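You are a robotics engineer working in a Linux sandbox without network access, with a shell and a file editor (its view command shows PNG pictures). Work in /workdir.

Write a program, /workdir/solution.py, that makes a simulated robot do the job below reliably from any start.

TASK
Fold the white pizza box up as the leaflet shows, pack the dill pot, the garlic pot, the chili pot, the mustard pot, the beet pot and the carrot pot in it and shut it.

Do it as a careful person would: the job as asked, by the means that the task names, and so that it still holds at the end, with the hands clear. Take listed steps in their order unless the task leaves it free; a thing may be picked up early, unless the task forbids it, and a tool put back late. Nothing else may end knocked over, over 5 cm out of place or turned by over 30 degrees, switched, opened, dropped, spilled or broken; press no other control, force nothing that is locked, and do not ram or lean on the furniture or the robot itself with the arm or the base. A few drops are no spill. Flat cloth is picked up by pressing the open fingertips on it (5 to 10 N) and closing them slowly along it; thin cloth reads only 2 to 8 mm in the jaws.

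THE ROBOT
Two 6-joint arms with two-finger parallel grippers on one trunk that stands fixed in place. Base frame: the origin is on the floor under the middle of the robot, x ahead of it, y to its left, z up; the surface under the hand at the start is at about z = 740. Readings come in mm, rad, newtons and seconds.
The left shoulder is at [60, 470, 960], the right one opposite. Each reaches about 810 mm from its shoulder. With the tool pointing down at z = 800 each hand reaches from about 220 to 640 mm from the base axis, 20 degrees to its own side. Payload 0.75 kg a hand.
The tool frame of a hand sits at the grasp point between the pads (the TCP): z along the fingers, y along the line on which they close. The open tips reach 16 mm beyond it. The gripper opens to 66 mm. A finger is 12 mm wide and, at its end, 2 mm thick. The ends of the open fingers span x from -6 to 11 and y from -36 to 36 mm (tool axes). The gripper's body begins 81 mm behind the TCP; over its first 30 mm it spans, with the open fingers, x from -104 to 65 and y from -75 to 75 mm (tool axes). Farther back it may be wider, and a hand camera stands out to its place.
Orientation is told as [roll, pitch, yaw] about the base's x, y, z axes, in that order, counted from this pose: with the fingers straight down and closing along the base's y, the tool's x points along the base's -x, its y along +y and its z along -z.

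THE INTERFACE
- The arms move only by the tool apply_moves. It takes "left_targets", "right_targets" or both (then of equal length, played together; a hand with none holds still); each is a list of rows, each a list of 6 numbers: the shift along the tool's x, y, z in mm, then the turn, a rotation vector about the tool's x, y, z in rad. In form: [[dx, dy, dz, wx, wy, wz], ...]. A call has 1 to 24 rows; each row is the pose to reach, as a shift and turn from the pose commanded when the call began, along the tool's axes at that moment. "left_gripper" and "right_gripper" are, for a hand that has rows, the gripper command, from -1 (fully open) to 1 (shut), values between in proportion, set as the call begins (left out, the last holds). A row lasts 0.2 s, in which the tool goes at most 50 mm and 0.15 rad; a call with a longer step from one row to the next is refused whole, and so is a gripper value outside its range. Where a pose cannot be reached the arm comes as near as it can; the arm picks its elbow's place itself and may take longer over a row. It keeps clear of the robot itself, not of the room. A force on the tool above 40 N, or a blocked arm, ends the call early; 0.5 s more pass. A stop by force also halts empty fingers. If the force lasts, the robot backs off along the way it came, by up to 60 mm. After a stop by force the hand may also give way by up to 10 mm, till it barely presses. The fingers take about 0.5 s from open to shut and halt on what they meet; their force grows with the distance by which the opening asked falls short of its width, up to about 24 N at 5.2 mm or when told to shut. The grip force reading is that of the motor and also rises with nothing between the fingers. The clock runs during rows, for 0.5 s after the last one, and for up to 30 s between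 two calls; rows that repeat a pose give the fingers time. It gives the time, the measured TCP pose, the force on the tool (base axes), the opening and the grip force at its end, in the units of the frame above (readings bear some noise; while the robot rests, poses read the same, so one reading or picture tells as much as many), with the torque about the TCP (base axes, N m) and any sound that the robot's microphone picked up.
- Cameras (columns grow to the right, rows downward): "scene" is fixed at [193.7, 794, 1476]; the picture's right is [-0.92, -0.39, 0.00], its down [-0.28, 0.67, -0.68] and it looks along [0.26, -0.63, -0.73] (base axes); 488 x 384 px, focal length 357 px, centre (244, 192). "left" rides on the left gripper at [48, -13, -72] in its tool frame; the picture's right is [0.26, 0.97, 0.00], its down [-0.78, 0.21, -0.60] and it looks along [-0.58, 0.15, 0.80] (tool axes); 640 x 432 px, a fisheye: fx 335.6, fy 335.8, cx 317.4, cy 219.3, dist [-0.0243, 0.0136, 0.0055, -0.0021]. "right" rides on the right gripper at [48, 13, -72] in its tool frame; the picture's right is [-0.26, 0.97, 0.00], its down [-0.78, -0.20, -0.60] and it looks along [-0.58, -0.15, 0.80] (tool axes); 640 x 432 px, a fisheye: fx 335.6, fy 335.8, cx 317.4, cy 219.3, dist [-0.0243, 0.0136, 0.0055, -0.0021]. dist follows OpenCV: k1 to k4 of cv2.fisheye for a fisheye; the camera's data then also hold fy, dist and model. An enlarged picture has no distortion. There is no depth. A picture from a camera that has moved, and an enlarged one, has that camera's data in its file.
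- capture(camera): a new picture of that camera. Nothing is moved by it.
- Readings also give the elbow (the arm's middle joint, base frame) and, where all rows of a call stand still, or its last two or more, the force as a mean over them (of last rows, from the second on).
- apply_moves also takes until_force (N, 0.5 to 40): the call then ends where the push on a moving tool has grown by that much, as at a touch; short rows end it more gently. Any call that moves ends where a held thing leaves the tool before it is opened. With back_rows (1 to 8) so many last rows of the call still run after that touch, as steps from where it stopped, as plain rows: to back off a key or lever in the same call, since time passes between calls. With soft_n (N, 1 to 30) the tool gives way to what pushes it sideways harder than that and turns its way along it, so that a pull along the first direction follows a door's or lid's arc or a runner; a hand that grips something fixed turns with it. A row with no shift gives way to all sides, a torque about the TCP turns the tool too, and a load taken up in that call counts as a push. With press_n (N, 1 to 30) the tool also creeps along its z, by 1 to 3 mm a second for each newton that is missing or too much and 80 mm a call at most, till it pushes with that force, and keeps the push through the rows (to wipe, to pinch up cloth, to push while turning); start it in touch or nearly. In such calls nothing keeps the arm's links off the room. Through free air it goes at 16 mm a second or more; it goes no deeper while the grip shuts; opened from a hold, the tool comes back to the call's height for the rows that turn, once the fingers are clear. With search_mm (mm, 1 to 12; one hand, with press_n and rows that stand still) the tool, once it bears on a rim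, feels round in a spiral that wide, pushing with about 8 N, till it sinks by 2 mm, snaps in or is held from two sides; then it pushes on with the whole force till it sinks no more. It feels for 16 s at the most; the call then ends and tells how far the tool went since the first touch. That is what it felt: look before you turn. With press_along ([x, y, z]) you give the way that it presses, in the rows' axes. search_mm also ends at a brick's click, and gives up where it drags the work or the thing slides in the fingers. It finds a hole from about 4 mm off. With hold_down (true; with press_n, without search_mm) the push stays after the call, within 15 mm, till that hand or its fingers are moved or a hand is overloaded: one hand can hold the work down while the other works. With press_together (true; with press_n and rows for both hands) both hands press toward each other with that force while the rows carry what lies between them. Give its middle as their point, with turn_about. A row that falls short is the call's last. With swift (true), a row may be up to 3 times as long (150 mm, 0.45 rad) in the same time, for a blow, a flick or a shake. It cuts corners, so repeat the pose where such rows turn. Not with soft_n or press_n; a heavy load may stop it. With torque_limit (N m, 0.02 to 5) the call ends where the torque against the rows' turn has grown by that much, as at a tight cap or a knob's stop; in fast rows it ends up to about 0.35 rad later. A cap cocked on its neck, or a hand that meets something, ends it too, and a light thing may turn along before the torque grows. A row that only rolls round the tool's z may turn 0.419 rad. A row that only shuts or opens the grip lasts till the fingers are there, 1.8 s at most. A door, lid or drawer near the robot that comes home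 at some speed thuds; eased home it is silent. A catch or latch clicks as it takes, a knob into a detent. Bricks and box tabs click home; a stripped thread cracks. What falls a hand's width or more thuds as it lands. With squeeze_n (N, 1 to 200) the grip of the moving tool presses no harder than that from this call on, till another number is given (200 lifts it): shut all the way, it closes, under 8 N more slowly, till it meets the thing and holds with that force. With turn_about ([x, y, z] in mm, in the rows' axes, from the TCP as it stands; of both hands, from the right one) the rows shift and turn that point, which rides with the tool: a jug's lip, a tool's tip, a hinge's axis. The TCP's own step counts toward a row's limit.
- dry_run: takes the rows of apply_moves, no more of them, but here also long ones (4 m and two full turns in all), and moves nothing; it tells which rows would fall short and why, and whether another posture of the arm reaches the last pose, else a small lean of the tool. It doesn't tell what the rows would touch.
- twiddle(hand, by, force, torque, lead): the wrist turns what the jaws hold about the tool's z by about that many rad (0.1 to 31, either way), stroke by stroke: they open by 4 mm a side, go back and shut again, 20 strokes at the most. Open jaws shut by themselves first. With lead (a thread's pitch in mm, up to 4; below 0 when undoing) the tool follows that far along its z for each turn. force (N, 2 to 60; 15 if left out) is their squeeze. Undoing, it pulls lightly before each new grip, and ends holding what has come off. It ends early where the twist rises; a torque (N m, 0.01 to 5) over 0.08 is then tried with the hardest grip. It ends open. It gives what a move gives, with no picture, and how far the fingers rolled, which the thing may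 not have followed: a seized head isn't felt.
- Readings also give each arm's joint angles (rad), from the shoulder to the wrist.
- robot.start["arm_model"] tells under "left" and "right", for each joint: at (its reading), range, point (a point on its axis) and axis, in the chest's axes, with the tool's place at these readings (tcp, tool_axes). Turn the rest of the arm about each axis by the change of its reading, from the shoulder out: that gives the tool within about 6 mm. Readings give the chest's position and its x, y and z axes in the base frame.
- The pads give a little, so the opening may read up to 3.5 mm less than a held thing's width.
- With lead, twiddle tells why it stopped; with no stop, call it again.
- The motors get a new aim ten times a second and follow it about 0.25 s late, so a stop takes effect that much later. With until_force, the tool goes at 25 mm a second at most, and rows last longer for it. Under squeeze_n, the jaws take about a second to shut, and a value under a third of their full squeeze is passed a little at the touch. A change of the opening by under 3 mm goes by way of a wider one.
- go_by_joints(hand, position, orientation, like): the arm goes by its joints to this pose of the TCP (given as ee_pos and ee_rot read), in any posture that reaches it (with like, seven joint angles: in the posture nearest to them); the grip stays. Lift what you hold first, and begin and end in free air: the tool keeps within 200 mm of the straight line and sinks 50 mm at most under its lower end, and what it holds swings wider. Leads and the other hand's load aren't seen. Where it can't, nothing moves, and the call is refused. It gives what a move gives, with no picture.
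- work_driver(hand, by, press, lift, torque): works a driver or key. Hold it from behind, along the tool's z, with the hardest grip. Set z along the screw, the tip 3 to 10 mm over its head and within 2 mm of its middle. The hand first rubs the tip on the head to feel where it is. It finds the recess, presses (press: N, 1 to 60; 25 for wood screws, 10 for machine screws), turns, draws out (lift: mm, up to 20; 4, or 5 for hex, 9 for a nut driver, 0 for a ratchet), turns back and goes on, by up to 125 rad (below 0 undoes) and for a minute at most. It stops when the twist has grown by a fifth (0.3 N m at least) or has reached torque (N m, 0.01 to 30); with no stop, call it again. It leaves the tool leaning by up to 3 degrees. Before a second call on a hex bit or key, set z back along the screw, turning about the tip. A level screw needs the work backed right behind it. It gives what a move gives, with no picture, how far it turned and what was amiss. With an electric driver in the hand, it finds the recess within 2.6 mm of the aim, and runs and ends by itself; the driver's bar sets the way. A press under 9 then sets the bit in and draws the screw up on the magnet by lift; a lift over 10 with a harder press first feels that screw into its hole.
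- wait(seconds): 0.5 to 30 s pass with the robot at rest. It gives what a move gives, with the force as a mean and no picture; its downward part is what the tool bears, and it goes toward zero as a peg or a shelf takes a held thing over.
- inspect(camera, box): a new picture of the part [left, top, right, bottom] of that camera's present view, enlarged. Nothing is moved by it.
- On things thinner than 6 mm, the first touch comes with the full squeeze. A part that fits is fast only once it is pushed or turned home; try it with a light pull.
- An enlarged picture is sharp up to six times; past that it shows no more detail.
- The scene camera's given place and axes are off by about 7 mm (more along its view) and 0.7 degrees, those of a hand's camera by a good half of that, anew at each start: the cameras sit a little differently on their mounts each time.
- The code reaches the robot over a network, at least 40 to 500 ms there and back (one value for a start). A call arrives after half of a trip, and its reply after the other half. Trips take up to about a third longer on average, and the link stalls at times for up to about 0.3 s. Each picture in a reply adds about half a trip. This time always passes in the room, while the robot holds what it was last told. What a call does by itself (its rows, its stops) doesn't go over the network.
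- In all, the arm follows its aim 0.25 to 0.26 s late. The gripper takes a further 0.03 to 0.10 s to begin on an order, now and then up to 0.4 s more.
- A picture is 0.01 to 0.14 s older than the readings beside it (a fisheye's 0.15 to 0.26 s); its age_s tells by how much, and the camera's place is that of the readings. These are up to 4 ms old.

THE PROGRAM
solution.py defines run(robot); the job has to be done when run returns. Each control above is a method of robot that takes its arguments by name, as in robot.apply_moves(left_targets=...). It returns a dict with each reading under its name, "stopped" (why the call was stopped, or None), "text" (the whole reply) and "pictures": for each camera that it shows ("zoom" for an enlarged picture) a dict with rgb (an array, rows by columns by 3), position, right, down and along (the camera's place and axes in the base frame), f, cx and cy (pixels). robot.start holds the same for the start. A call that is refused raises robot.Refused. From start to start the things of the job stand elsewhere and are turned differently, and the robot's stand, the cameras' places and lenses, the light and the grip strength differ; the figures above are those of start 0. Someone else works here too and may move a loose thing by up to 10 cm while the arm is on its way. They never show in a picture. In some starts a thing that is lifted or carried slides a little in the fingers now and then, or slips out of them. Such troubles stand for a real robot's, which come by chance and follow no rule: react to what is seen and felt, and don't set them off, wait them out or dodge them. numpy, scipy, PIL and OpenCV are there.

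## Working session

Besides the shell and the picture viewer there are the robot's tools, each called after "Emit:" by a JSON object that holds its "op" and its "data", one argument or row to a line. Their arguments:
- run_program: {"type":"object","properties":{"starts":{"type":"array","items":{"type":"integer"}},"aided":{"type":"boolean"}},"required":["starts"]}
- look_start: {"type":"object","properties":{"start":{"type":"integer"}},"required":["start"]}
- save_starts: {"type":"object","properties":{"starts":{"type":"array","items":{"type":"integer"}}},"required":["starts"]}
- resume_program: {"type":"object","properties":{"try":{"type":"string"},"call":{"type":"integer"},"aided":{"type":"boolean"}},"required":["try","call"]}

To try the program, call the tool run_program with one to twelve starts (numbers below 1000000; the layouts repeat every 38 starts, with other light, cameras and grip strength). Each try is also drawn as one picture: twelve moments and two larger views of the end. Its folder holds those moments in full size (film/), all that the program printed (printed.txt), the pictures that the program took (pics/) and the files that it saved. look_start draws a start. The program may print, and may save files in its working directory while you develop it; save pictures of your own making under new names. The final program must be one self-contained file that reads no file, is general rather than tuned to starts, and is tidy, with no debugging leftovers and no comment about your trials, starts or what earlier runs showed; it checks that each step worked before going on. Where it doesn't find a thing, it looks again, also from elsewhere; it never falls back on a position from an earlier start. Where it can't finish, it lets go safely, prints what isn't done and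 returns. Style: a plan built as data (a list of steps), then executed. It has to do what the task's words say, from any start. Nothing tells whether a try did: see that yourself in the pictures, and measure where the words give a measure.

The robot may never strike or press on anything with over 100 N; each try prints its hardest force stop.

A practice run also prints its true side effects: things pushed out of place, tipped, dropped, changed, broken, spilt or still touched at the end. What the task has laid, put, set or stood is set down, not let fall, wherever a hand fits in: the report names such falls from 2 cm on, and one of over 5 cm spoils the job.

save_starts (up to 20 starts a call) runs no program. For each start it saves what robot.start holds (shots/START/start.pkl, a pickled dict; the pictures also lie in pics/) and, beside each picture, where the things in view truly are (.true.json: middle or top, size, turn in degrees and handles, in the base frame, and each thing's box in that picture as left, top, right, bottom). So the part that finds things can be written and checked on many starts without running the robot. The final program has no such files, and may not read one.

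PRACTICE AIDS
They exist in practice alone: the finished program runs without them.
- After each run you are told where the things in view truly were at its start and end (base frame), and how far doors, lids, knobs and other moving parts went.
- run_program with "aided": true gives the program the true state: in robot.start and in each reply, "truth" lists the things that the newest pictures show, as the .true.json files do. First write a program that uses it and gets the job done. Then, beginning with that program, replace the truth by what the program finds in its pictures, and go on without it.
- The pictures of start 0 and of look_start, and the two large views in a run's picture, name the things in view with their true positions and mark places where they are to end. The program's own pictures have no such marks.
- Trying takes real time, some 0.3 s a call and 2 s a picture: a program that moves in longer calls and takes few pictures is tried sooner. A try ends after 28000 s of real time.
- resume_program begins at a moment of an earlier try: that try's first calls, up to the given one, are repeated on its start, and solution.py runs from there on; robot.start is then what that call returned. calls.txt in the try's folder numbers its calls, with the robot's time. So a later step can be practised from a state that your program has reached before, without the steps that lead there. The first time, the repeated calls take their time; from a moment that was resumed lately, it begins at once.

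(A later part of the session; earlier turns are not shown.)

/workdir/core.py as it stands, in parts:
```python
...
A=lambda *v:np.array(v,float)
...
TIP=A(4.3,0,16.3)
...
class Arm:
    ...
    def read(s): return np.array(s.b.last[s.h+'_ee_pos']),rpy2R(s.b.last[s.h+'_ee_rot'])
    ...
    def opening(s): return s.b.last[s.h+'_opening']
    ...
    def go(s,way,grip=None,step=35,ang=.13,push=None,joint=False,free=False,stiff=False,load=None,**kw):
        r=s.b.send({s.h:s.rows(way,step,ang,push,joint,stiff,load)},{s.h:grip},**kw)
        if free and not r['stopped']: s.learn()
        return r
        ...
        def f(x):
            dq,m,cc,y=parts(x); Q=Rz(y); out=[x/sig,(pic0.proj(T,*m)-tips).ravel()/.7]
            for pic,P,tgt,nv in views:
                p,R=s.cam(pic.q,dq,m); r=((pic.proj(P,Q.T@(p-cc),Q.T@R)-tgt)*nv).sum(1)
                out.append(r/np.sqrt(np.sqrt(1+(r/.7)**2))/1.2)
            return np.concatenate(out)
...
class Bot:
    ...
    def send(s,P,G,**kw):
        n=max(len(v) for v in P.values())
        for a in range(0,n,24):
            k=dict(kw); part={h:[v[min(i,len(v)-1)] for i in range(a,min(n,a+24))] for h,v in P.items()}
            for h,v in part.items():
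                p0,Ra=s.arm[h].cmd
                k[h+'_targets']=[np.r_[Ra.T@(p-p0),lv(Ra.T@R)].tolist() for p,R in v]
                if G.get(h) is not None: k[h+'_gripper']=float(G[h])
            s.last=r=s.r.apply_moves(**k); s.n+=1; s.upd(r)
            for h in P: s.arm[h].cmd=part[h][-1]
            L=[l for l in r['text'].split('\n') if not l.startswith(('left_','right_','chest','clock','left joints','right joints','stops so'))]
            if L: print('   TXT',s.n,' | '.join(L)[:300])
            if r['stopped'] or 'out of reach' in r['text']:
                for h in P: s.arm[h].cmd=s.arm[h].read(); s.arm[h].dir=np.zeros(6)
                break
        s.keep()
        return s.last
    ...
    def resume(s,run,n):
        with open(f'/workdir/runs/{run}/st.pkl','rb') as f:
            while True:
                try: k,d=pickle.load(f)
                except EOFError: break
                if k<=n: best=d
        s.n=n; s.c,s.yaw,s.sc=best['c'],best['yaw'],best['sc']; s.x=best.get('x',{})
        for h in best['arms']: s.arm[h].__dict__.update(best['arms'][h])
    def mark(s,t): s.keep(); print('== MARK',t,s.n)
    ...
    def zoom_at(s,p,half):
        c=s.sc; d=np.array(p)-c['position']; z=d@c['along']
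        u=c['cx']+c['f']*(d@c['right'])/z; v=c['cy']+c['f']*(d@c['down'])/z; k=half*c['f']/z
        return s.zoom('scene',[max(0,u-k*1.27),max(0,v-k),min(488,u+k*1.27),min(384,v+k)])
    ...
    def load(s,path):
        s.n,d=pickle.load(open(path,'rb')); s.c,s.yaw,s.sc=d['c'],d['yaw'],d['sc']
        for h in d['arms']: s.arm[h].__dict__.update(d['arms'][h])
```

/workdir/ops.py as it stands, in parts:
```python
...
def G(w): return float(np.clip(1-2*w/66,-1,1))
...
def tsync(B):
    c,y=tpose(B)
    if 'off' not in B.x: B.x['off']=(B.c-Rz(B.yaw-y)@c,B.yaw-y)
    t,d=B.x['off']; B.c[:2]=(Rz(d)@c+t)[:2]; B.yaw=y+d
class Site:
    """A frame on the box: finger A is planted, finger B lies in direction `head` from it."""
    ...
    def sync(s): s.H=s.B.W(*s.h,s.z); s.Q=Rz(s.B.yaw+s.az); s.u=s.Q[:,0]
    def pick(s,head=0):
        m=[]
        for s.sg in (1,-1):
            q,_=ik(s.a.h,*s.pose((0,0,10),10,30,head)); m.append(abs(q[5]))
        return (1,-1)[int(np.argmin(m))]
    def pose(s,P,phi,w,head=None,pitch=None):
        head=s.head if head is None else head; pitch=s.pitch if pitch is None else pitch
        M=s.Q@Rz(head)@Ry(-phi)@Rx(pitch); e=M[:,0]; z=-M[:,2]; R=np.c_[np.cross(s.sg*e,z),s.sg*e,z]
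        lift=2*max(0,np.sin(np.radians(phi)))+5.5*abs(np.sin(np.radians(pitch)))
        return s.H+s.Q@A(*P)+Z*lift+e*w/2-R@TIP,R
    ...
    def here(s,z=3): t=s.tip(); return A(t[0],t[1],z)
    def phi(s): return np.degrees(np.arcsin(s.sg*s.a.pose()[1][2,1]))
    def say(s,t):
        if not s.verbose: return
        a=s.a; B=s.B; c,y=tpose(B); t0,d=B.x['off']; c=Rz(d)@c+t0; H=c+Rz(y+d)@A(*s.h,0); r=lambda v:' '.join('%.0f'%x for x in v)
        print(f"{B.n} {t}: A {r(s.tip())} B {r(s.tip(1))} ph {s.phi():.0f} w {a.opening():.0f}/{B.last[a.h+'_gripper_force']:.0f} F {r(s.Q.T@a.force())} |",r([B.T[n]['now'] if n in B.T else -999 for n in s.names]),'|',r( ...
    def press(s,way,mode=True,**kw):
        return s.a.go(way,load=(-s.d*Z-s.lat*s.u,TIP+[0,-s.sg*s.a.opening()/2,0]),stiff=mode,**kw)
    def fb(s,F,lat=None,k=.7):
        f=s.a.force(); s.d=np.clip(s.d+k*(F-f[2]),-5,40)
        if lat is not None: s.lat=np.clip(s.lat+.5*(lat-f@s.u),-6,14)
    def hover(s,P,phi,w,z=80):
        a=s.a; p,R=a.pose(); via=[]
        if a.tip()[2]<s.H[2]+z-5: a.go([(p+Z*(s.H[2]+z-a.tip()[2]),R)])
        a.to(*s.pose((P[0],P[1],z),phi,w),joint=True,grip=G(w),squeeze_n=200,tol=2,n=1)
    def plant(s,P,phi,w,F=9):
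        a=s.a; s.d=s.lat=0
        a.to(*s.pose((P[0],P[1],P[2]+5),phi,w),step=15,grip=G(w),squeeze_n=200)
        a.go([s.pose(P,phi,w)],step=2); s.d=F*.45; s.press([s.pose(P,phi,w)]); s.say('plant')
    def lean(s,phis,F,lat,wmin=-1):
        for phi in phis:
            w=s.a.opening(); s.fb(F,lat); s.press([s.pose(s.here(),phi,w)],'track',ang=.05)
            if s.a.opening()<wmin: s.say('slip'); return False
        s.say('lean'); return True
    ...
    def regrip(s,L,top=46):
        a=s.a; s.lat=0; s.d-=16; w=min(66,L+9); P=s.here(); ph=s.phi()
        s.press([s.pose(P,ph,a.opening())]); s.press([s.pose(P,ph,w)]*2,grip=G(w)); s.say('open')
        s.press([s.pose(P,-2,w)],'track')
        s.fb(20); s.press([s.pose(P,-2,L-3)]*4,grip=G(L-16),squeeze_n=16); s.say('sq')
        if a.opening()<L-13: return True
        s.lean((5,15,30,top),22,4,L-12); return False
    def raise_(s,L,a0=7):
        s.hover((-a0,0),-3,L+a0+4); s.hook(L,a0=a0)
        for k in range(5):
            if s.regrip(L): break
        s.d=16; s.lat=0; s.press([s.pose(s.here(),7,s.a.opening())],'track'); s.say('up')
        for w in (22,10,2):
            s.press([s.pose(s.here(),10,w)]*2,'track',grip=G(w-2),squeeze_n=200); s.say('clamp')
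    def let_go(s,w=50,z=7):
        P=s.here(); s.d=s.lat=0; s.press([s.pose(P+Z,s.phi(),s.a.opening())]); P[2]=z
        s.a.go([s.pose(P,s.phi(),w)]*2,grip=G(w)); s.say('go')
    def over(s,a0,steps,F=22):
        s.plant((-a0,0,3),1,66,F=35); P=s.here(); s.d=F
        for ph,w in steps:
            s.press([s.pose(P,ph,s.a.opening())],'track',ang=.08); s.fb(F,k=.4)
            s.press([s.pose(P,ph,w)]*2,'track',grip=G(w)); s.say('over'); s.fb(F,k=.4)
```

Emit:
{"op": "resume_program", "data": {
  "try": "014_start15",
  "call": 24,
  "aided": true
}}

```text
start 15: the program ran to its end; ended at 191 s after 119 calls; force stops 1, the hardest at 40 N; side effects: none; picture: runs/028_start15/film.png
truly, at the start (base frame, mm): white pizza box middle [395.0, 236.0, 741.0], turned -11.0 degrees; dill pot middle [514.0, -20.0, 752.0], turned -24.0 degrees; white pizza box inside top [396.0, 237.0, 743.0], turned -11.0 degrees; garlic pot middle [583.0, -192.0, 752.0], turned -119.0 degrees; chili pot middle [393.0, -92.0, 752.0], turned 168.0 degrees; mustard pot middle [468.0, -202.0, 752.0], turned -83.0 degrees; beet pot middle [368.0, -21.0, 752.0], turned 66.0 degrees; carrot pot middle [496.0, -120.0, 752.0], turned 120.0 degrees; white pizza box front wall middle [374.0, 122.0, 741.0], turned to -0.0 degrees (shut 90.0, open 0.0); white pizza box wall top middle [369.0, 95.0, 741.0], turned to -0.0 degrees (shut 90.0, open 0.0); white pizza box left side middle [286.0, 256.0, 741.0], turned to 0.0 degrees (shut 90.0, open 0.0); white pizza box left front ear middle [265.0, 140.0, 741.0], turned to -0.0 degrees (shut 90.0, open 0.0); white pizza box inner wall middle [364.0, 68.0, 741.0], turned to 0.0 degrees (shut 90.0, open 0.0); white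 pizza box right side middle [504.0, 215.0, 741.0], turned to 0.0 degrees (shut 90.0, open 0.0); white pizza box right front ear middle [482.0, 100.0, 741.0], turned to -0.0 degrees (shut 90.0, open 0.0); white pizza box back wall middle [416.0, 349.0, 741.0], turned to -0.0 degrees (shut 90.0, open 0.0)
truly, at the end (base frame, mm): white pizza box middle [346.0, 254.0, 741.0], turned -13.0 degrees; dill pot middle [514.0, -20.0, 752.0], turned -24.0 degrees; white pizza box inside top [346.0, 255.0, 743.0], turned -13.0 degrees; garlic pot middle [583.0, -192.0, 752.0], turned -119.0 degrees; chili pot middle [393.0, -92.0, 752.0], turned 168.0 degrees; mustard pot middle [468.0, -202.0, 752.0], turned -83.0 degrees; beet pot middle [368.0, -21.0, 752.0], turned 66.0 degrees; carrot pot middle [496.0, -120.0, 752.0], turned 120.0 degrees; white pizza box left side middle [238.0, 279.0, 742.0], turned to 0.4 degrees (shut 90.0, open 0.0); white pizza box left front ear middle [211.0, 165.0, 742.0], turned to 0.2 degrees (shut 90.0, open 0.0); white pizza box left back ear middle [265.0, 391.0, 742.0], turned to 0.6 degrees (shut 90.0, open 0.0); white pizza box front wall middle [319.0, 141.0, 742.0], turned to 0.1 degrees (shut 90.0, open 0.0); white pizza box back wall middle [372.0, 366.0, 741.0], turned to 0.0 degrees (shut 90.0, open 0.0); white pizza box right side middle [438.0, 232.0, 764.0], turned to 69.2 degrees (shut 90.0, open 0.0); white pizza box wall top middle [313.0, 114.0, 742.0], turned to -0.1 degrees (shut 90.0, open 0.0); white pizza box inner wall middle [307.0, 88.0, 742.0], turned to -0.0 degrees (shut 90.0, open 0.0)
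truly, parts that move: white pizza box front wall turns from 90 (shut) to 0 (open) degrees: -0 at the start, -0 to 0.3 on the way, 0.1 at the end; white pizza box wall top turns from 90 (shut) to 0 (open) degrees: -0 at the start, -0.1 to -0 on the way, -0.1 at the end; white pizza box left side turns from 90 (shut) to 0 (open) degrees: 0 at the start, 0 to 0.4 on the way, 0.4 at the end; white pizza box left front ear turns from 90 (shut) to 0 (open) degrees: -0 at the start, -0 to 0.2 on the way, 0.2 at the end; white pizza box inner wall turns from 90 (shut) to 0 (open) degrees: 0 at the start, 0 to 0 on the way, -0 at the end; white pizza box right side turns from 90 (shut) to 0 (open) degrees: 0 at the start, 0 to 127.7 on the way, 69.2 at the end; white pizza box right front ear turns from 90 (shut) to 0 (open) degrees: -0 at the start, -1 to -0 on the way, -1 at the end; white pizza box back wall turns from 90 (shut) to 0 (open) degrees: -0 at the start, -0 to 0.2 on the way, 0 at the end
roached as far as the arm can: row 1 (row 1: the arm would meet the robot's body; short by 28.0 mm and 0.07 rad)
   TXT 111 left hand out of reach, approached as far as the arm can: row 1 (row 1: the arm would meet the robot's body; short by 34.0 mm and 0.087 rad)
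111 sq: A 1 -3 12 B 43 -3 9 ph -3 w 42/0 F 1 -0 1 | 0 | 0 0 0 
   TXT 112 left hand out of reach, approached as far as the arm can: row 1 (row 1: the arm would meet the robot's body; short by 29.0 mm and 0.122 rad)
112 slip: A 6 -3 11 B 38 -3 9 ph -3 w 32/0 F 1 -1 1 | 0 | 0 0 0 
   TXT 113 left hand out of reach, approached as far as the arm can: row 1 (row 1: the arm would meet the robot's body; short by 20.0 mm and 0.105 rad)
   TXT 114 left hand out of reach, approached as far as the arm can: row 1 (row 1: the arm would meet the robot's body; short by 31.0 mm and 0.035 rad)
114 open: A -7 -3 12 B 50 -3 9 ph -3 w 57/0 F 1 -1 1 | 0 | 0 0 0 
   TXT 115 left hand out of reach, approached as far as the arm can: row 1 (row 1: the arm would meet the robot's body; short by 31.0 mm and 0.07 rad)
   TXT 116 left hand out of reach, approached as far as the arm can: row 1 (row 1: the arm would meet the robot's body; short by 37.0 mm and 0.087 rad)
116 sq: A 6 -2 11 B 39 -2 9 ph -3 w 32/0 F -0 0 0 | 0 | 0 0 0 
   TXT 117 left hand out of reach, approached as far as the arm can: row 1 (row 1: the arm would meet the robot's body; short by 16.0 mm and 0.122 rad)
117 up: A 6 -2 11 B 38 -2 9 ph -3 w 32/0 F 1 -0 1 | 0 | 0 0 0 
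118 clamp: A 13 -5 4 B 32 -5 7 ph 11 w 19/0 F 5 -3 25 | -0 | 0 0 0 
119 clamp: A 16 -5 4 B 23 -5 5 ph 10 w 7/0 F -1 1 28 | 0 | 3 -0 -0 
   TXT 120 stopped in row 2 (left hand): the force on the tool passed its limit at 40 N (the readings are from after the stop); the commanded pose is now the measured one
120 clamp: A 20 -5 4 B 20 -5 4 ph 10 w 0/0 F 2 0 5 | -0 | 6 -0 -0 
122 lean: A 19 -5 4 B 20 -5 4 ph 35 w 0/0 F -0 -2 20 | -0 | 6 -0 -0 
124 lean: A 20 -4 4 B 20 -4 4 ph 1 w 0/0 F 0 1 9 | -0 | 6 -0 -0 
126 go: A 19 -4 7 B 69 -4 10 ph 4 w 51/0 F -1 1 -3 | 0 | 7 -0 -0 
132 plant: A -35 0 4 B 30 2 6 ph 2 w 66/0 F 2 -2 21 | 0 | 0 0 0 
134 over: A -32 0 4 B 21 -0 14 ph 11 w 54/0 F 4 0 24 | 0 | 3 -1 -0 
136 over: A -30 -0 4 B 9 -0 24 ph 27 w 44/0 F 6 -1 25 | 0 | 5 -0 -0 
138 over: A -29 -0 4 B -3 -0 26 ph 40 w 33/0 F 5 -4 23 | 0 | 5 -0 -0 
140 over: A -28 0 5 B -10 0 22 ph 44 w 25/0 F 6 -4 19 | 0 | 6 -0 -0 
143 end: A -40 -3 77 B 16 -2 112 ph 31 w 66/0 F -3 1 -1 | 0 | 3 -1 -0 
== MARK sides 143
```

```bash
cd /workdir; grep -v "TXT.*reach" runs/028_start15/printed.txt | head -34 | cut -c1-150
```

```text
34 plant: A -6 0 2 B 52 0 -0 ph -3 w 58/0 F -2 0 14 | 0 | 0 0 0 
37 squeeze: A -4 0 3 B 47 0 1 ph -1 w 51/15 F 8 -1 17 | 2 | -1 0 0 
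41 slip: A -3 0 3 B 32 0 17 ph 22 w 38/0 F 7 -4 23 | 7 | -4 1 0 
43 open: A -11 2 3 B 42 2 23 ph 21 w 56/0 F -3 2 10 | 6 | -13 2 1 
45 sq: A -5 1 2 B 40 1 -0 ph -3 w 45/14 F -3 1 18 | 4 | -7 0 0 
49 lean: A -11 -0 4 B 20 0 36 ph 45 w 45/14 F 5 -2 25 | 53 | -12 2 1 
51 open: A -13 0 4 B 25 -0 43 ph 45 w 55/0 F 2 -1 13 | 23 | -12 2 1 
53 sq: A -10 0 2 B 32 -0 1 ph -3 w 42/11 F -2 1 20 | 24 | -11 2 1 
57 lean: A -13 -2 4 B 14 -2 31 ph 46 w 39/15 F 2 -2 27 | 73 | -13 2 1 
59 open: A -16 -2 3 B 22 -2 42 ph 46 w 54/0 F 1 0 17 | 38 | -13 2 1 
61 sq: A -13 -2 2 B 23 -2 0 ph -3 w 36/7 F -7 1 21 | 40 | -11 2 1 
62 slip: A -14 -2 3 B 17 -2 5 ph 5 w 32/0 F 8 -2 12 | 53 | -13 2 1 
64 open: A -13 -6 13 B 45 -6 19 ph 6 w 58/0 F -4 1 2 | 38 | -16 1 1 
66 sq: A -10 -3 2 B 22 -4 1 ph -3 w 32/8 F -5 1 20 | 42 | -11 1 1 
   TXT 67 stopped in row 1 (left hand): the held thing left the tool; the commanded pose is now the measured one
67 up: A -11 -3 3 B 21 -3 2 ph -3 w 32/0 F -3 1 0 | 42 | -11 2 -0 
68 clamp: A -10 -4 3 B 10 -3 7 ph 10 w 20/0 F 5 -3 12 | 72 | -10 2 -0 
69 clamp: A -11 -3 3 B -4 -3 4 ph 10 w 7/0 F 4 0 9 | 89 | -10 2 0 
70 clamp: A -11 -2 3 B -9 -2 4 ph 10 w 2/24 F 7 -3 9 | 98 | -10 3 0 
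72 lean: A -12 -3 3 B -10 -3 4 ph 34 w 2/24 F -2 -2 21 | 119 | -10 3 0 
74 lean: A -10 -2 4 B -8 -2 4 ph 0 w 2/23 F -4 2 14 | 90 | -10 3 -0 
76 go: A -11 -3 7 B 40 -3 7 ph 0 w 50/0 F -4 0 1 | 62 | -10 4 -0 
83 plant: A -35 1 2 B 31 0 4 ph 1 w 66/0 F -3 0 21 | 62 | 0 -0 0 
85 over: A -34 1 3 B 20 1 13 ph 10 w 55/0 F 8 -3 15 | 71 | -0 -0 -0 
87 over: A -36 2 3 B 4 2 22 ph 25 w 44/0 F 9 -4 16 | 95 | -3 1 0 
89 over: A -37 2 3 B -11 2 23 ph 38 w 33/0 F 3 -2 32 | 117 | -3 1 0 
91 over: A -36 2 3 B -17 2 21 ph 42 w 26/0 F 7 -2 22 | 128 | -3 2 0 
94 end: A -37 1 83 B 20 0 117 ph 31 w 66/0 F -0 -0 -2 | 70 | -32 1 -2 
== MARK r 94
103 plant: A -8 -1 13 B 51 -1 10 ph -3 w 59/0 F 1 -0 2 | 0 | 0 0 0 
106 squeeze: A 2 -1 13 B 40 -1 10 ph -3 w 39/0 F -1 -0 2 | 0 | 0 0 0 
107 slip: A 2 -2 13 B 40 -1 10 ph -3 w 39/0 F -1 0 2 | 0 | 0 0 0 
109 open: A -6 -3 12 B 51 -2 9 ph -3 w 57/0 F -0 0 1 | 0 | 0 0 0 
111 sq: A 1 -3 12 B 43 -3 9 ph -3 w 42/0 F 1 -0 1 | 0 | 0 0 0 
```

```bash
cd /workdir; python3 - <<'E'
s=open('ops.py').read()
s=s.replace("""        return s.a.go(way,load=(-s.d*Z-s.lat*s.u,TIP+[0,-s.sg*s.a.opening()/2,0]),stiff=mode,**kw)
""","""        for k in range(3):
            r=s.a.go(way,load=(-s.d*Z-s.lat*s.u,TIP+[0,-s.sg*s.a.opening()/2,0]),stiff=mode,**kw)
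            if not r['stopped'] or not again: break
            mode=False
            if 'force' in r['stopped']: s.d*=.75
        return r
""").replace("def press(s,way,mode=True,**kw):","def press(s,way,mode=True,again=True,**kw):")
s=s.replace("s.press([s.pose(s.here(),phi,w)],'track',ang=.05)","s.press([s.pose(s.here(),phi,w)],'track',wmin<0,ang=.05)")
s=s.replace("""        s.press([s.pose(P,-2,w)],'track')
        s.fb(20); s.press([s.pose(P,-2,L-3)]*4,grip=G(L-16),squeeze_n=16); s.say('sq')
        if a.opening()<L-13: return True""","""        P=(P+s.P)/2; s.press([s.pose(P,-2,w)],'track')
        s.fb(20); s.press([s.pose(P,-2,L-3)]*4,grip=G(L-20),squeeze_n=16); s.say('sq')
        if a.opening()<L-11: return True""")
s=s.replace("a=s.a; s.d=s.lat=0\n","a=s.a; s.d=s.lat=0; s.P=A(*P)\n")
s=s.replace("""        s.d=16; s.lat=0; s.press([s.pose(s.here(),7,s.a.opening())],'track'); s.say('up')
        for w in (22,10,2):
            s.press([s.pose(s.here(),10,w)]*2,'track',grip=G(w-2),squeeze_n=200); s.say('clamp')
""","""        s.d=18; s.lat=0; s.press([s.pose(s.here(),7,s.a.opening())],'track'); s.say('up')
        for w in (20,10,2):
            s.press([s.pose(s.P,10,w)]*2,'track',grip=G(w-2),squeeze_n=200)
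        s.say('clamp')
""")
s+="""    def leave(s,phi=None,w=66):
        P=s.here(); ph=s.phi(); phi=ph if phi is None else phi
        for ww in np.linspace(s.a.opening(),w,3)[1:]: s.press([s.pose(P,ph,ww)]*2,'track',grip=G(ww))
        if phi!=ph: s.press([s.pose(P,phi,w)],'track')
        s.say('opened'); s.d=0; P[2]=80; s.a.go([s.pose(P,phi,w)]); s.say('left')
"""
open('ops.py','w').write(s)
E
cat > solution.py <<'E'
import sys; sys.path.insert(0,'/workdir')
from ops import *
def side(B,m):
    tsync(B); f=Site(B,(m*86.5,0),0 if m>0 else 180,['right side' if m>0 else 'left side'])
    f.raise_(47.9); f.lean((20,35),16,0); f.lean((15,0),12,0); f.let_go()
    tsync(B); f.sync()
    f.over(36,((10,56),(25,44),(38,32),(42,22))); f.leave(25)
def run(robot):
    B=Bot(robot); B.load('/workdir/runs/014_start15/cal.pkl'); a=B.L
    side(B,-1); B.mark('r'); side(B,1); B.mark('sides')
E
```

```text
(no output)
```

Emit:
{"op": "resume_program", "data": {
  "try": "014_start15",
  "call": 24,
  "aided": true
}}

```text
start 15: the program ran to its end; ended at 215 s after 129 calls; force stops 1, the hardest at 42 N; side effects: none; picture: runs/029_start15/film.png
truly, at the start (base frame, mm): white pizza box middle [395.0, 236.0, 741.0], turned -11.0 degrees; dill pot middle [514.0, -20.0, 752.0], turned -24.0 degrees; white pizza box inside top [396.0, 237.0, 743.0], turned -11.0 degrees; garlic pot middle [583.0, -192.0, 752.0], turned -119.0 degrees; chili pot middle [393.0, -92.0, 752.0], turned 168.0 degrees; mustard pot middle [468.0, -202.0, 752.0], turned -83.0 degrees; beet pot middle [368.0, -21.0, 752.0], turned 66.0 degrees; carrot pot middle [496.0, -120.0, 752.0], turned 120.0 degrees; white pizza box front wall middle [374.0, 122.0, 741.0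], turned to -0.0 degrees (shut 90.0, open 0.0); white pizza box wall top middle [369.0, 95.0, 741.0], turned to -0.0 degrees (shut 90.0, open 0.0); white pizza box left side middle [286.0, 256.0, 741.0], turned to 0.0 degrees (shut 90.0, open 0.0); white pizza box left front ear middle [265.0, 140.0, 741.0], turned to -0.0 degrees (shut 90.0, open 0.0); white pizza box inner wall middle [364.0, 68.0, 741.0], turned to 0.0 degrees (shut 90.0, open 0.0); white pizza box right side middle [504.0, 215.0, 741.0], turned to 0.0 degrees (shut 90.0, open 0.0); white pizza box right front ear middle [482.0, 100.0, 741.0], turned to -0.0 degrees (shut 90.0, open 0.0); white pizza box back wall middle [416.0, 349.0, 741.0], turned to -0.0 degrees (shut 90.0, open 0.0)
truly, at the end (base frame, mm): white pizza box middle [375.0, 254.0, 741.0], turned -10.0 degrees; dill pot middle [514.0, -20.0, 752.0], turned -24.0 degrees; white pizza box inside top [375.0, 255.0, 743.0], turned -10.0 degrees; garlic pot middle [583.0, -192.0, 752.0], turned -119.0 degrees; chili pot middle [393.0, -92.0, 752.0], turned 168.0 degrees; mustard pot middle [468.0, -202.0, 752.0], turned -83.0 degrees; beet pot middle [368.0, -21.0, 752.0], turned 66.0 degrees; carrot pot middle [496.0, -120.0, 752.0], turned 120.0 degrees; white pizza box right side middle [467.0, 237.0, 765.0], turned to 73.0 degrees (shut 90.0, open 0.0); white pizza box right front ear middle [446.0, 121.0, 764.0], turned to -0.7 degrees (shut 90.0, open 0.0); white pizza box right back ear middle [488.0, 350.0, 764.0], turned to -0.7 degrees (shut 90.0, open 0.0); white pizza box front wall middle [354.0, 140.0, 742.0], turned to 0.1 degrees (shut 90.0, open 0.0); white pizza box back wall middle [396.0, 368.0, 742.0], turned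 to 0.0 degrees (shut 90.0, open 0.0); white pizza box wall top middle [349.0, 113.0, 742.0], turned to -0.1 degrees (shut 90.0, open 0.0); white pizza box left side middle [280.0, 271.0, 764.0], turned to 66.6 degrees (shut 90.0, open 0.0); white pizza box inner wall middle [344.0, 86.0, 742.0], turned to -0.0 degrees (shut 90.0, open 0.0)
truly, parts that move: white pizza box front wall turns from 90 (shut) to 0 (open) degrees: -0 at the start, -0 to 0.8 on the way, 0.1 at the end; white pizza box wall top turns from 90 (shut) to 0 (open) degrees: -0 at the start, -0.1 to -0 on the way, -0.1 at the end; white pizza box left side turns from 90 (shut) to 0 (open) degrees: 0 at the start, 0 to 127.2 on the way, 66.6 at the end; white pizza box left front ear turns from 90 (shut) to 0 (open) degrees: -0 at the start, -0 to -0 on the way, -0 at the end; white pizza box inner wall turns from 90 (shut) to 0 (open) degrees: 0 at the start, 0 to 0 on the way, -0 at the end; white pizza box right side turns from 90 (shut) to 0 (open) degrees: 0 at the start, 0 to 136.7 on the way, 73 at the end; white pizza box right front ear turns from 90 (shut) to 0 (open) degrees: -0 at the start, -3.5 to 0.4 on the way, -0.7 at the end; white pizza box back wall turns from 90 (shut) to 0 (open) degrees: -0 at the start, -0.1 to 0.3 on the way, 0 at the end
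h 10 w 56/0 F 3 -2 28 | 68 | 2 -1 0 
76 over: A -27 -3 4 B 11 -3 22 ph 26 w 43/0 F 6 -1 25 | 92 | 1 -0 0 
78 over: A -25 -3 4 B -2 -3 23 ph 40 w 30/0 F 10 -2 26 | 114 | 1 -0 0 
80 over: A -24 -3 4 B -9 -3 18 ph 44 w 20/0 F 12 -5 22 | 127 | 0 0 0 
   TXT 81 stopped in row 2 (left hand): the force on the tool passed its limit at 42 N (the readings are from after the stop); the commanded pose is now the measured one
84 opened: A -27 -1 4 B 32 -1 31 ph 24 w 66/0 F -4 3 8 | 68 | -6 1 1 
85 left: A -23 -4 79 B 37 -4 106 ph 24 w 66/0 F 0 1 -3 | 68 | -5 0 0 
== MARK r 85
94 plant: A -5 0 3 B 54 -0 0 ph -2 w 59/1 F -1 0 9 | 0 | 0 0 0 
97 squeeze: A -4 0 2 B 47 0 1 ph -1 w 51/14 F 8 -1 19 | 2 | -1 0 0 
101 slip: A -2 1 3 B 34 1 18 ph 22 w 40/0 F 6 -2 19 | 6 | -4 1 0 
103 open: A -8 2 3 B 44 2 24 ph 22 w 56/0 F -2 -0 10 | 6 | -11 1 0 
105 sq: A -4 1 2 B 42 1 1 ph -2 w 45/14 F -4 1 22 | 5 | -6 1 -1 
109 lean: A -11 1 4 B 20 1 36 ph 46 w 44/14 F 3 -3 27 | 54 | -11 2 1 
111 open: A -12 1 4 B 26 0 44 ph 47 w 55/0 F -2 1 21 | 25 | -11 2 1 
113 sq: A -8 0 2 B 33 -0 1 ph -2 w 41/9 F -6 2 19 | 25 | -9 2 1 
117 lean: A -15 -1 4 B 11 -1 31 ph 46 w 38/15 F 3 -1 27 | 77 | -14 3 0 
119 open: A -16 -1 3 B 22 -1 43 ph 47 w 55/0 F -2 -0 19 | 39 | -14 3 0 
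   TXT 121 stopped in row 4 (left hand): the held thing left the tool; the commanded pose is now the measured one
122 sq: A -4 -1 2 B 24 -1 1 ph -2 w 28/1 F 5 -2 9 | 49 | -4 4 -0 
   TXT 123 stopped in row 2 (left hand): the held thing left the tool; the commanded pose is now the measured one
124 up: A -7 -1 3 B 20 -1 6 ph 6 w 27/0 F 4 -2 15 | 58 | -7 4 0 
   TXT 125 stopped in row 2 (left hand): the held thing left the tool; the commanded pose is now the measured one
128 clamp: A -9 1 3 B -7 1 3 ph 10 w 2/25 F 8 -4 12 | 98 | -8 6 0 
130 lean: A -11 1 3 B -9 1 4 ph 35 w 2/26 F -1 -3 23 | 119 | -9 6 1 
132 lean: A -7 3 3 B -5 3 3 ph 0 w 2/25 F -6 2 16 | 90 | -7 8 -0 
134 go: A -6 3 7 B 44 3 8 ph 0 w 50/0 F -4 1 1 | 62 | -6 7 -0 
141 plant: A -33 -1 2 B 32 -1 4 ph 1 w 66/0 F -0 1 20 | 62 | -1 0 0 
143 over: A -34 -1 3 B 20 -0 13 ph 10 w 55/0 F 9 -3 15 | 70 | -1 1 0 
145 over: A -34 -0 3 B 4 0 21 ph 25 w 42/0 F 9 -4 20 | 97 | -2 2 0 
147 over: A -35 -1 3 B -11 -0 22 ph 38 w 30/0 F 4 -1 29 | 120 | -3 2 0 
149 over: A -34 -0 4 B -19 -0 18 ph 42 w 20/2 F 8 -4 22 | 137 | -3 2 0 
152 opened: A -36 0 3 B 23 -2 30 ph 25 w 64/0 F -2 -0 25 | 73 | -5 3 0 
153 left: A -33 -1 84 B 26 -1 112 ph 26 w 66/0 F 1 -1 -2 | 73 | -7 4 0 
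== MARK sides 153
```

```bash
cd /workdir; head -22 runs/029_start15/printed.txt | cut -c1-130; cat > solution.py <<'E'
import sys; sys.path.insert(0,'/workdir')
from ops import *
def ear(B,m,n):
    """m: +1 right, n: +1 back. Site x = along the unfolded ear, y = +-inward"""
    tsync(B); nm=('right' if m>0 else 'left'); f=Site(B,(m*86.5,n*88.2),90*n,[nm+(' back ear' if n>0 else ' front ear'),nm+' side'])
    k=m*n   # site y*k = inward
    f.sg=f.pick(0); f.pitch=k*14; f.head=-k*36
    P=(-19,k*22,3); f.hover(P,3,60); f.plant(P,3,60,F=25); f.d=16
    for hd,w in ((-15,50),(5,38),(25,24),(40,10)):
        f.head=k*hd; f.press([f.pose(P,3,f.a.opening())],'track',ang=.08); f.fb(16,k=.4)
        f.press([f.pose(P,3,w)]*2,'track',grip=G(w)); f.say('ear')
    B.zoom_at(f.H,90)
    f.head=0; f.press([f.pose(P,3,45)]*2,'track',grip=G(45)); f.say('open'); f.d=0; f.a.go([f.pose((P[0],P[1],80),3,45)]); f.say('left')
def run(robot):
    B=Bot(robot); B.resume('029_start15',153); a=B.L
    for m in (1,-1):
        tsync(B); f=Site(B,(m*86.5,0),0 if m>0 else 180,['right side' if m>0 else 'left side'])
        f.hover((-43,0),1,66); f.over(43,((15,52),(28,40),(36,28),(38,21))); f.leave(20)
    B.mark('over')
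    ear(B,1,-1); B.mark('ear')
E
```

```text
34 plant: A -7 1 4 B 51 -0 1 ph -3 w 59/0 F -1 1 15 | 0 | 0 0 0 
37 squeeze: A -2 0 3 B 45 -0 2 ph -1 w 48/14 F 6 -1 21 | 2 | -2 0 0 
44 lean: A -2 -1 4 B 29 -1 37 ph 46 w 45/14 F 9 -3 24 | 49 | -2 0 -0 
46 open: A -4 0 4 B 35 -0 45 ph 47 w 56/0 F -2 1 10 | 22 | -2 0 -0 
48 sq: A 2 -2 4 B 43 -2 2 ph -2 w 41/15 F 2 -0 15 | 22 | 1 -1 -1 
52 lean: A 0 -2 4 B 28 -3 33 ph 46 w 40/14 F 4 -2 23 | 71 | 1 -1 -1 
54 open: A -4 -2 5 B 35 -2 45 ph 46 w 56/0 F -5 1 9 | 36 | 0 -1 -0 
56 sq: A 7 -3 4 B 38 -4 2 ph -2 w 31/6 F -2 0 5 | 44 | 7 -4 -1 
   TXT 57 stopped in row 2 (left hand): the held thing left the tool; the commanded pose is now the measured one
   TXT 58 stopped in row 1 (left hand): the held thing left the tool; the commanded pose is now the measured one
59 up: A 7 -3 4 B 34 -3 6 ph 6 w 27/5 F -1 -1 21 | 58 | 8 -3 -1 
62 clamp: A 8 -3 3 B 10 -3 4 ph 12 w 2/30 F 15 -6 35 | 100 | 10 -3 -1 
64 lean: A 11 -3 4 B 13 -3 5 ph 34 w 2/30 F -3 -1 14 | 118 | 12 -2 -1 
66 lean: A 14 -2 4 B 16 -2 4 ph -0 w 2/30 F -3 3 9 | 89 | 16 -3 -0 
68 go: A 15 -4 7 B 65 -4 6 ph -1 w 50/0 F -3 2 -2 | 62 | 16 -3 -0 
72 plant: A -34 -2 3 B 31 -1 4 ph 1 w 65/0 F 1 -2 29 | 62 | 0 0 0 
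74 over: A -32 -2 3 B 24 -2 13 ph 10 w 56/0 F 3 -2 28 | 68 | 2 -1 0 
76 over: A -27 -3 4 B 11 -3 22 ph 26 w 43/0 F 6 -1 25 | 92 | 1 -0 0 
78 over: A -25 -3 4 B -2 -3 23 ph 40 w 30/0 F 10 -2 26 | 114 | 1 -0 0 
80 over: A -24 -3 4 B -9 -3 18 ph 44 w 20/0 F 12 -5 22 | 127 | 0 0 0 
   TXT 81 stopped in row 2 (left hand): the force on the tool passed its limit at 42 N (the readings are from after the stop); the
84 opened: A -27 -1 4 B 32 -1 31 ph 24 w 66/0 F -4 3 8 | 68 | -6 1 1 
```

Emit:
{"op": "resume_program", "data": {
  "try": "029_start15",
  "call": 153,
  "aided": true
}}

```text
start 15: the program ran to its end; ended at 287 s after 64 calls; force stops 5, the hardest at 53 N; side effects: none; picture: runs/030_start15/film.png
truly, at the start (base frame, mm): white pizza box middle [395.0, 236.0, 741.0], turned -11.0 degrees; dill pot middle [514.0, -20.0, 752.0], turned -24.0 degrees; white pizza box inside top [396.0, 237.0, 743.0], turned -11.0 degrees; garlic pot middle [583.0, -192.0, 752.0], turned -119.0 degrees; chili pot middle [393.0, -92.0, 752.0], turned 168.0 degrees; mustard pot middle [468.0, -202.0, 752.0], turned -83.0 degrees; beet pot middle [368.0, -21.0, 752.0], turned 66.0 degrees; carrot pot middle [496.0, -120.0, 752.0], turned 120.0 degrees; white pizza box front wall middle [374.0, 122.0, 741.0], turned to -0.0 degrees (shut 90.0, open 0.0); white pizza box wall top middle [369.0, 95.0, 741.0], turned to -0.0 degrees (shut 90.0, open 0.0); white pizza box left side middle [286.0, 256.0, 741.0], turned to 0.0 degrees (shut 90.0, open 0.0); white pizza box left front ear middle [265.0, 140.0, 741.0], turned to -0.0 degrees (shut 90.0, open 0.0); white pizza box inner wall middle [364.0, 68.0, 741.0], turned to 0.0 degrees (shut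 90.0, open 0.0); white pizza box right side middle [504.0, 215.0, 741.0], turned to 0.0 degrees (shut 90.0, open 0.0); white pizza box right front ear middle [482.0, 100.0, 741.0], turned to -0.0 degrees (shut 90.0, open 0.0); white pizza box back wall middle [416.0, 349.0, 741.0], turned to -0.0 degrees (shut 90.0, open 0.0)
truly, at the end (base frame, mm): white pizza box middle [315.0, 262.0, 741.0], turned -10.0 degrees; dill pot middle [514.0, -20.0, 752.0], turned -24.0 degrees; white pizza box inside top [316.0, 264.0, 743.0], turned -10.0 degrees; garlic pot middle [583.0, -192.0, 752.0], turned -119.0 degrees; chili pot middle [393.0, -92.0, 752.0], turned 168.0 degrees; mustard pot middle [468.0, -202.0, 752.0], turned -83.0 degrees; beet pot middle [368.0, -21.0, 752.0], turned 66.0 degrees; carrot pot middle [496.0, -120.0, 752.0], turned 120.0 degrees; white pizza box right front ear middle [403.0, 127.0, 742.0], turned to 0.7 degrees (shut 90.0, open 0.0); white pizza box front wall middle [294.0, 149.0, 742.0], turned to 0.1 degrees (shut 90.0, open 0.0); white pizza box wall top middle [289.0, 122.0, 742.0], turned to -0.0 degrees (shut 90.0, open 0.0); white pizza box right side middle [424.0, 242.0, 742.0], turned to 0.3 degrees (shut 90.0, open 0.0); white pizza box inner wall middle [284.0, 95.0, 742.0], turned to -0.0 degrees (shut 90.0, open 0.0); white pizza box left front ear middle [192.0, 166.0, 758.0], turned to -1.6 degrees (shut 90.0, open 0.0); white pizza box left side middle [213.0, 281.0, 759.0], turned to 44.7 degrees (shut 90.0, open 0.0); white pizza box right back ear middle [445.0, 356.0, 742.0], turned to 0.8 degrees (shut 90.0, open 0.0)
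truly, parts that move: white pizza box front wall turns from 90 (shut) to 0 (open) degrees: -0 at the start, -0 to 1 on the way, 0.1 at the end; white pizza box wall top turns from 90 (shut) to 0 (open) degrees: -0 at the start, -0.1 to -0 on the way, -0 at the end; white pizza box left side turns from 90 (shut) to 0 (open) degrees: 0 at the start, 0 to 125.5 on the way, 44.7 at the end; white pizza box left front ear turns from 90 (shut) to 0 (open) degrees: -0 at the start, -3.1 to -0 on the way, -1.6 at the end; white pizza box inner wall turns from 90 (shut) to 0 (open) degrees: 0 at the start, -0.1 to 0 on the way, -0 at the end; white pizza box right side turns from 90 (shut) to 0 (open) degrees: 0 at the start, -0.2 to 1.2 on the way, 0.3 at the end; white pizza box right front ear turns from 90 (shut) to 0 (open) degrees: -0 at the start, -0 to 1 on the way, 0.7 at the end; white pizza box back wall turns from 90 (shut) to 0 (open) degrees: -0 at the start, -0.2 to 1.9 on the way, 0 at the end
162 plant: A -40 -3 3 B 25 -5 4 ph 1 w 65/0 F 2 -2 14 | 0 | 0 0 0 
164 over: A -39 -0 4 B 10 -1 16 ph 15 w 51/0 F 5 -1 7 | 0 | -0 1 -0 
166 over: A -39 0 3 B -6 -0 21 ph 28 w 37/0 F -2 -0 35 | 0 | -0 1 0 
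168 over: A -38 0 4 B -17 -0 19 ph 36 w 26/0 F -2 3 28 | 0 | 1 1 0 
170 over: A -38 0 4 B -23 -0 16 ph 38 w 19/0 F -4 3 26 | 0 | 2 1 0 
173 opened: A -36 -0 3 B 25 -3 25 ph 20 w 65/0 F -7 2 25 | 0 | 2 1 0 
174 left: A -30 0 92 B 32 -1 116 ph 22 w 66/0 F 1 0 -3 | 0 | 1 1 0 
   TXT 183 left hand out of reach, approached as far as the arm can: row 1 (row 1: the arm would meet the robot's body; short by 12.0 mm and 0.035 rad)
183 plant: A -53 0 8 B 12 -3 7 ph -0 w 66/0 F -0 -1 8 | 35 | 9 0 -0 1
   TXT 184 left hand out of reach, approached as far as the arm can: row 1 (row 1: the arm would meet the robot's body; short by 15.0 mm and 0.087 rad)
   TXT 185 stopped in row 4 (left hand): the force on the tool passed its limit at 46 N (the readings are from after the stop); the commanded pose is now the measured one
   TXT 186 stopped in row 2 (left hand): the force on the tool passed its limit at 43 N (the readings are from after the stop); the commanded pose is now the measured one
   TXT 187 stopped in row 2 (left hand): the force on the tool passed its limit at 42 N (the readings are from after the stop); the commanded pose is now the measured one
187 over: A -44 -1 4 B 5 -1 18 ph 16 w 51/0 F 3 -1 11 | 42 | 9 1 -0 
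189 over: A -43 -2 4 B -11 -2 22 ph 30 w 36/0 F 7 -1 31 | 42 | 10 0 0 
191 over: A -41 -2 4 B -22 -2 19 ph 39 w 25/0 F 8 -1 25 | 42 | 10 0 0 
193 over: A -42 -1 4 B -27 -1 16 ph 41 w 19/0 F 7 -2 20 | 42 | 10 1 0 
196 opened: A -39 -1 4 B 22 -2 26 ph 20 w 65/0 F -2 -0 7 | 42 | 10 1 0 
197 left: A -39 -7 78 B 22 -7 101 ph 20 w 65/0 F 0 1 -3 | 42 | 10 0 0 
== MARK over 197
206 plant: A -20 -22 5 B 28 13 7 ph 3 w 60/2 F -3 -4 23 | 1 0 | 2 3 -0 
208 ear: A -21 -23 5 B 27 -10 7 ph 2 w 50/0 F 1 2 15 | 1 0 | 3 4 0 
210 ear: A -21 -23 4 B 17 -27 6 ph 2 w 38/0 F 1 -0 15 | 1 0 | 6 3 -0 
212 ear: A -21 -24 4 B 0 -34 5 ph 2 w 24/0 F 1 -1 24 | 1 0 | 7 3 -0 
214 ear: A -22 -24 5 B -14 -31 5 ph 2 w 10/0 F -2 -4 18 | 1 0 | 7 2 -0 
216 open: A -21 -21 5 B 24 -20 7 ph 3 w 45/0 F 2 4 12 | 1 0 | 5 6 -0 
217 left: A -24 -23 75 B 21 -23 76 ph 1 w 45/0 F -0 0 -2 | 1 0 | 4 6 0 
== MARK ear 217
```

```bash
cd /workdir; head -c 1500 runs/029_start15/calls.txt; echo ...; sed -n '22,30p;150,156p' runs/029_start15/calls.txt | cut -c1-200; echo; sed -n '22,30p;150,158p' runs/030_start15/calls.txt | cut -c1-200; head -3 runs/030_start15/printed.txt | cut -c1-200; ls runs/030_start15/film
```

```text
1 5.8 s apply_moves
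2 11.4 s apply_moves
3 13.4 s apply_moves
4 15.6 s apply_moves
5 16.7 s apply_moves
6 16.8 s capture
7 20.5 s apply_moves
8 21.5 s apply_moves
9 21.6 s capture
10 25.4 s apply_moves
11 26.4 s apply_moves
12 26.5 s capture
13 32.1 s apply_moves
14 33.5 s apply_moves
15 34.6 s apply_moves
16 34.7 s capture
17 38.5 s apply_moves
18 39.5 s apply_moves
19 39.6 s capture
20 43.5 s apply_moves
21 44.3 s apply_moves
22 45.1 s apply_moves
23 45.9 s apply_moves
24 45.9 s apply_moves
25 46.7 s apply_moves
26 50.1 s apply_moves
27 51.0 s apply_moves
28 52.6 s apply_moves
29 53.4 s apply_moves
30 54.2 s apply_moves
31 55.1 s apply_moves
32 55.9 s apply_moves
33 57.3 s apply_moves
34 58.1 s apply_moves
35 59.6 s apply_moves
36 61.1 s apply_moves
37 62.4 s apply_moves
38 63.2 s apply_moves
39 64.2 s apply_moves
40 65.4 s apply_moves
41 67.2 s apply_moves
42 68.4 s apply_moves
43 69.6 s apply_moves
44 70.9 s apply_moves
45 72.2 s apply_moves
46 73.2 s apply_moves
47 75.3 s apply_moves
48 76.7 s apply_moves
49 77.9 s apply_moves
50 79.4 s apply_moves
51 81.2 s apply_moves
52 83.0 s apply_moves
53 84.4 s apply_moves
54 85.4 s apply_moves
55 87.5 s apply_moves
56 88.9 s apply_moves
57 90.1 s apply_moves
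58 90.9 s apply_moves
59 91.8 s apply_moves
60 92.8 s apply_moves
61 94.3 s apply_moves
62 95.3 s apply_moves
63 96.8 s apply_moves
64 98.6 s apply_moves
65 100.6 s apply_moves
66 102.5 s apply_moves
67 103.3 s apply_moves
68 104.3 s apply_moves
69 105.4 s apply_moves
70 106....
22 45.1 s apply_moves
23 45.9 s apply_moves
24 45.9 s apply_moves
25 46.7 s apply_moves
26 50.1 s apply_moves
27 51.0 s apply_moves
28 52.6 s apply_moves
29 53.4 s apply_moves
30 54.2 s apply_moves
150 211.1 s apply_moves
151 212.1 s apply_moves
152 213.4 s apply_moves
153 214.8 s apply_moves

22 45.1 s apply_moves
23 45.9 s apply_moves
24 45.9 s apply_moves
25 46.7 s apply_moves
26 50.1 s apply_moves
27 50.9 s apply_moves
28 52.5 s apply_moves
29 53.4 s apply_moves
30 54.2 s apply_moves
150 206.4 s apply_moves
151 207.4 s apply_moves
152 208.8 s apply_moves
153 210.2 s apply_moves
154 211.9 s apply_moves
155 212.7 s apply_moves
156 214.3 s apply_moves
157 215.2 s apply_moves
158 216.2 s apply_moves
162 plant: A -40 -3 3 B 25 -5 4 ph 1 w 65/0 F 2 -2 14 | 0 | 0 0 0 
164 over: A -39 -0 4 B 10 -1 16 ph 15 w 51/0 F 5 -1 7 | 0 | -0 1 -0 
166 over: A -39 0 3 B -6 -0 21 ph 28 w 37/0 F -2 -0 35 | 0 | -0 1 0 
00_45s.png
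01_61s.png
02_72s.png
03_89s.png
04_106s.png
05_120s.png
06_144s.png
07_162s.png
08_191s.png
09_226s.png
10_253s.png
11_287s.png
```

```bash
cd /workdir; python3 - <<'E'
s=open('ops.py').read()
i=s.index("    def over(")
s=s[:i]+'''    def jaws(s,P,phi,w,F,step=7):
        w0=s.a.opening(); n=max(1,int(np.ceil(abs(w-w0)/step)))
        for k in range(1,n+1):
            ww=w0+(w-w0)*k/n; s.fb(F,k=.3); s.press([s.pose(P,phi,ww)],'track',grip=G(ww))
    def over(s,a0,theta,F=20,phi=28):
        s.plant((-a0,0,3),1,66,F=25); P=s.P; s.d=F
        s.jaws(P,3,a0+12,F,12); s.press([s.pose(P,phi,s.a.opening())],'track',ang=.08); s.say('leant')
        t=np.radians(theta); w=(a0*np.sin(t)+1.5+1.5*np.cos(t))/np.sin(t-np.radians(phi))
        s.jaws(P,phi,w+1,F); s.say('over')
        s.jaws(P,phi,a0+8,F-6,9); s.press([s.pose(P,8,s.a.opening())],'track'); s.jaws(P,8,66,8,20); s.say('opened')
        s.d=0; s.a.go([s.pose(P+Z*77,8,66)]); s.say('left')
def side(B,m,v=False):
    tsync(B); f=Site(B,(m*86.5,0),0 if m>0 else 180,['right side' if m>0 else 'left side']); f.verbose=v
    f.raise_(47.9); f.lean((20,35),16,0); f.press([f.pose(f.P,2,2)],'track'); f.let_go()
    tsync(B); f.sync(); f.verbose=True
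    f.over(38,146)
def ear(B,m,n,v=True):
    """m: +1 right, n: +1 back. Site x = along the unfolded ear, y = +-inward"""
    tsync(B); nm=('right' if m>0 else 'left'); f=Site(B,(m*86.5,n*88.2),90*n,[nm+(' back ear' if n>0 else ' front ear'),nm+' side']); f.verbose=v
    k=m*n
    f.sg=f.pick(0); f.pitch=k*14; f.head=-k*36
    P=(-19,k*22,3); f.hover(P,3,60); f.plant(P,3,60,F=20); f.d=14
    for hd,w in ((-15,50),(5,38),(25,24),(40,10)):
        f.head=k*hd; f.press([f.pose(P,3,f.a.opening())],'track',ang=.08); f.fb(16,k=.4)
        f.press([f.pose(P,3,w)]*2,'track',grip=G(w)); f.say('ear')
    if v: B.zoom_at(f.H,90)
    f.head=0; f.press([f.pose(P,3,45)]*2,'track',grip=G(45)); f.say('open'); f.d=0; f.a.go([f.pose((P[0],P[1],80),3,45)]); f.say('left')
'''
s=s.replace("if not r['stopped'] or not again: break","if not r['stopped'] or not again: break")
open('ops.py','w').write(s)
s=open('core.py').read()
s=s.replace("if L: print('   TXT',s.n,' | '.join(L)[:300])","if L: print('   TXT',s.n,' | '.join(L).replace('the commanded pose is now the measured one','').replace('(the readings are from after the stop)','').replace('approached as far as the arm can','')[:110])")
open('core.py','w').write(s)
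E
cat > solution.py <<'E'
import sys; sys.path.insert(0,'/workdir')
from ops import *
def run(robot):
    B=Bot(robot); B.load('/workdir/runs/014_start15/cal.pkl'); a=B.L
    side(B,-1); side(B,1); B.mark('sides')
    ear(B,1,-1); B.mark('ear')
E
```

```text
(no output)
```

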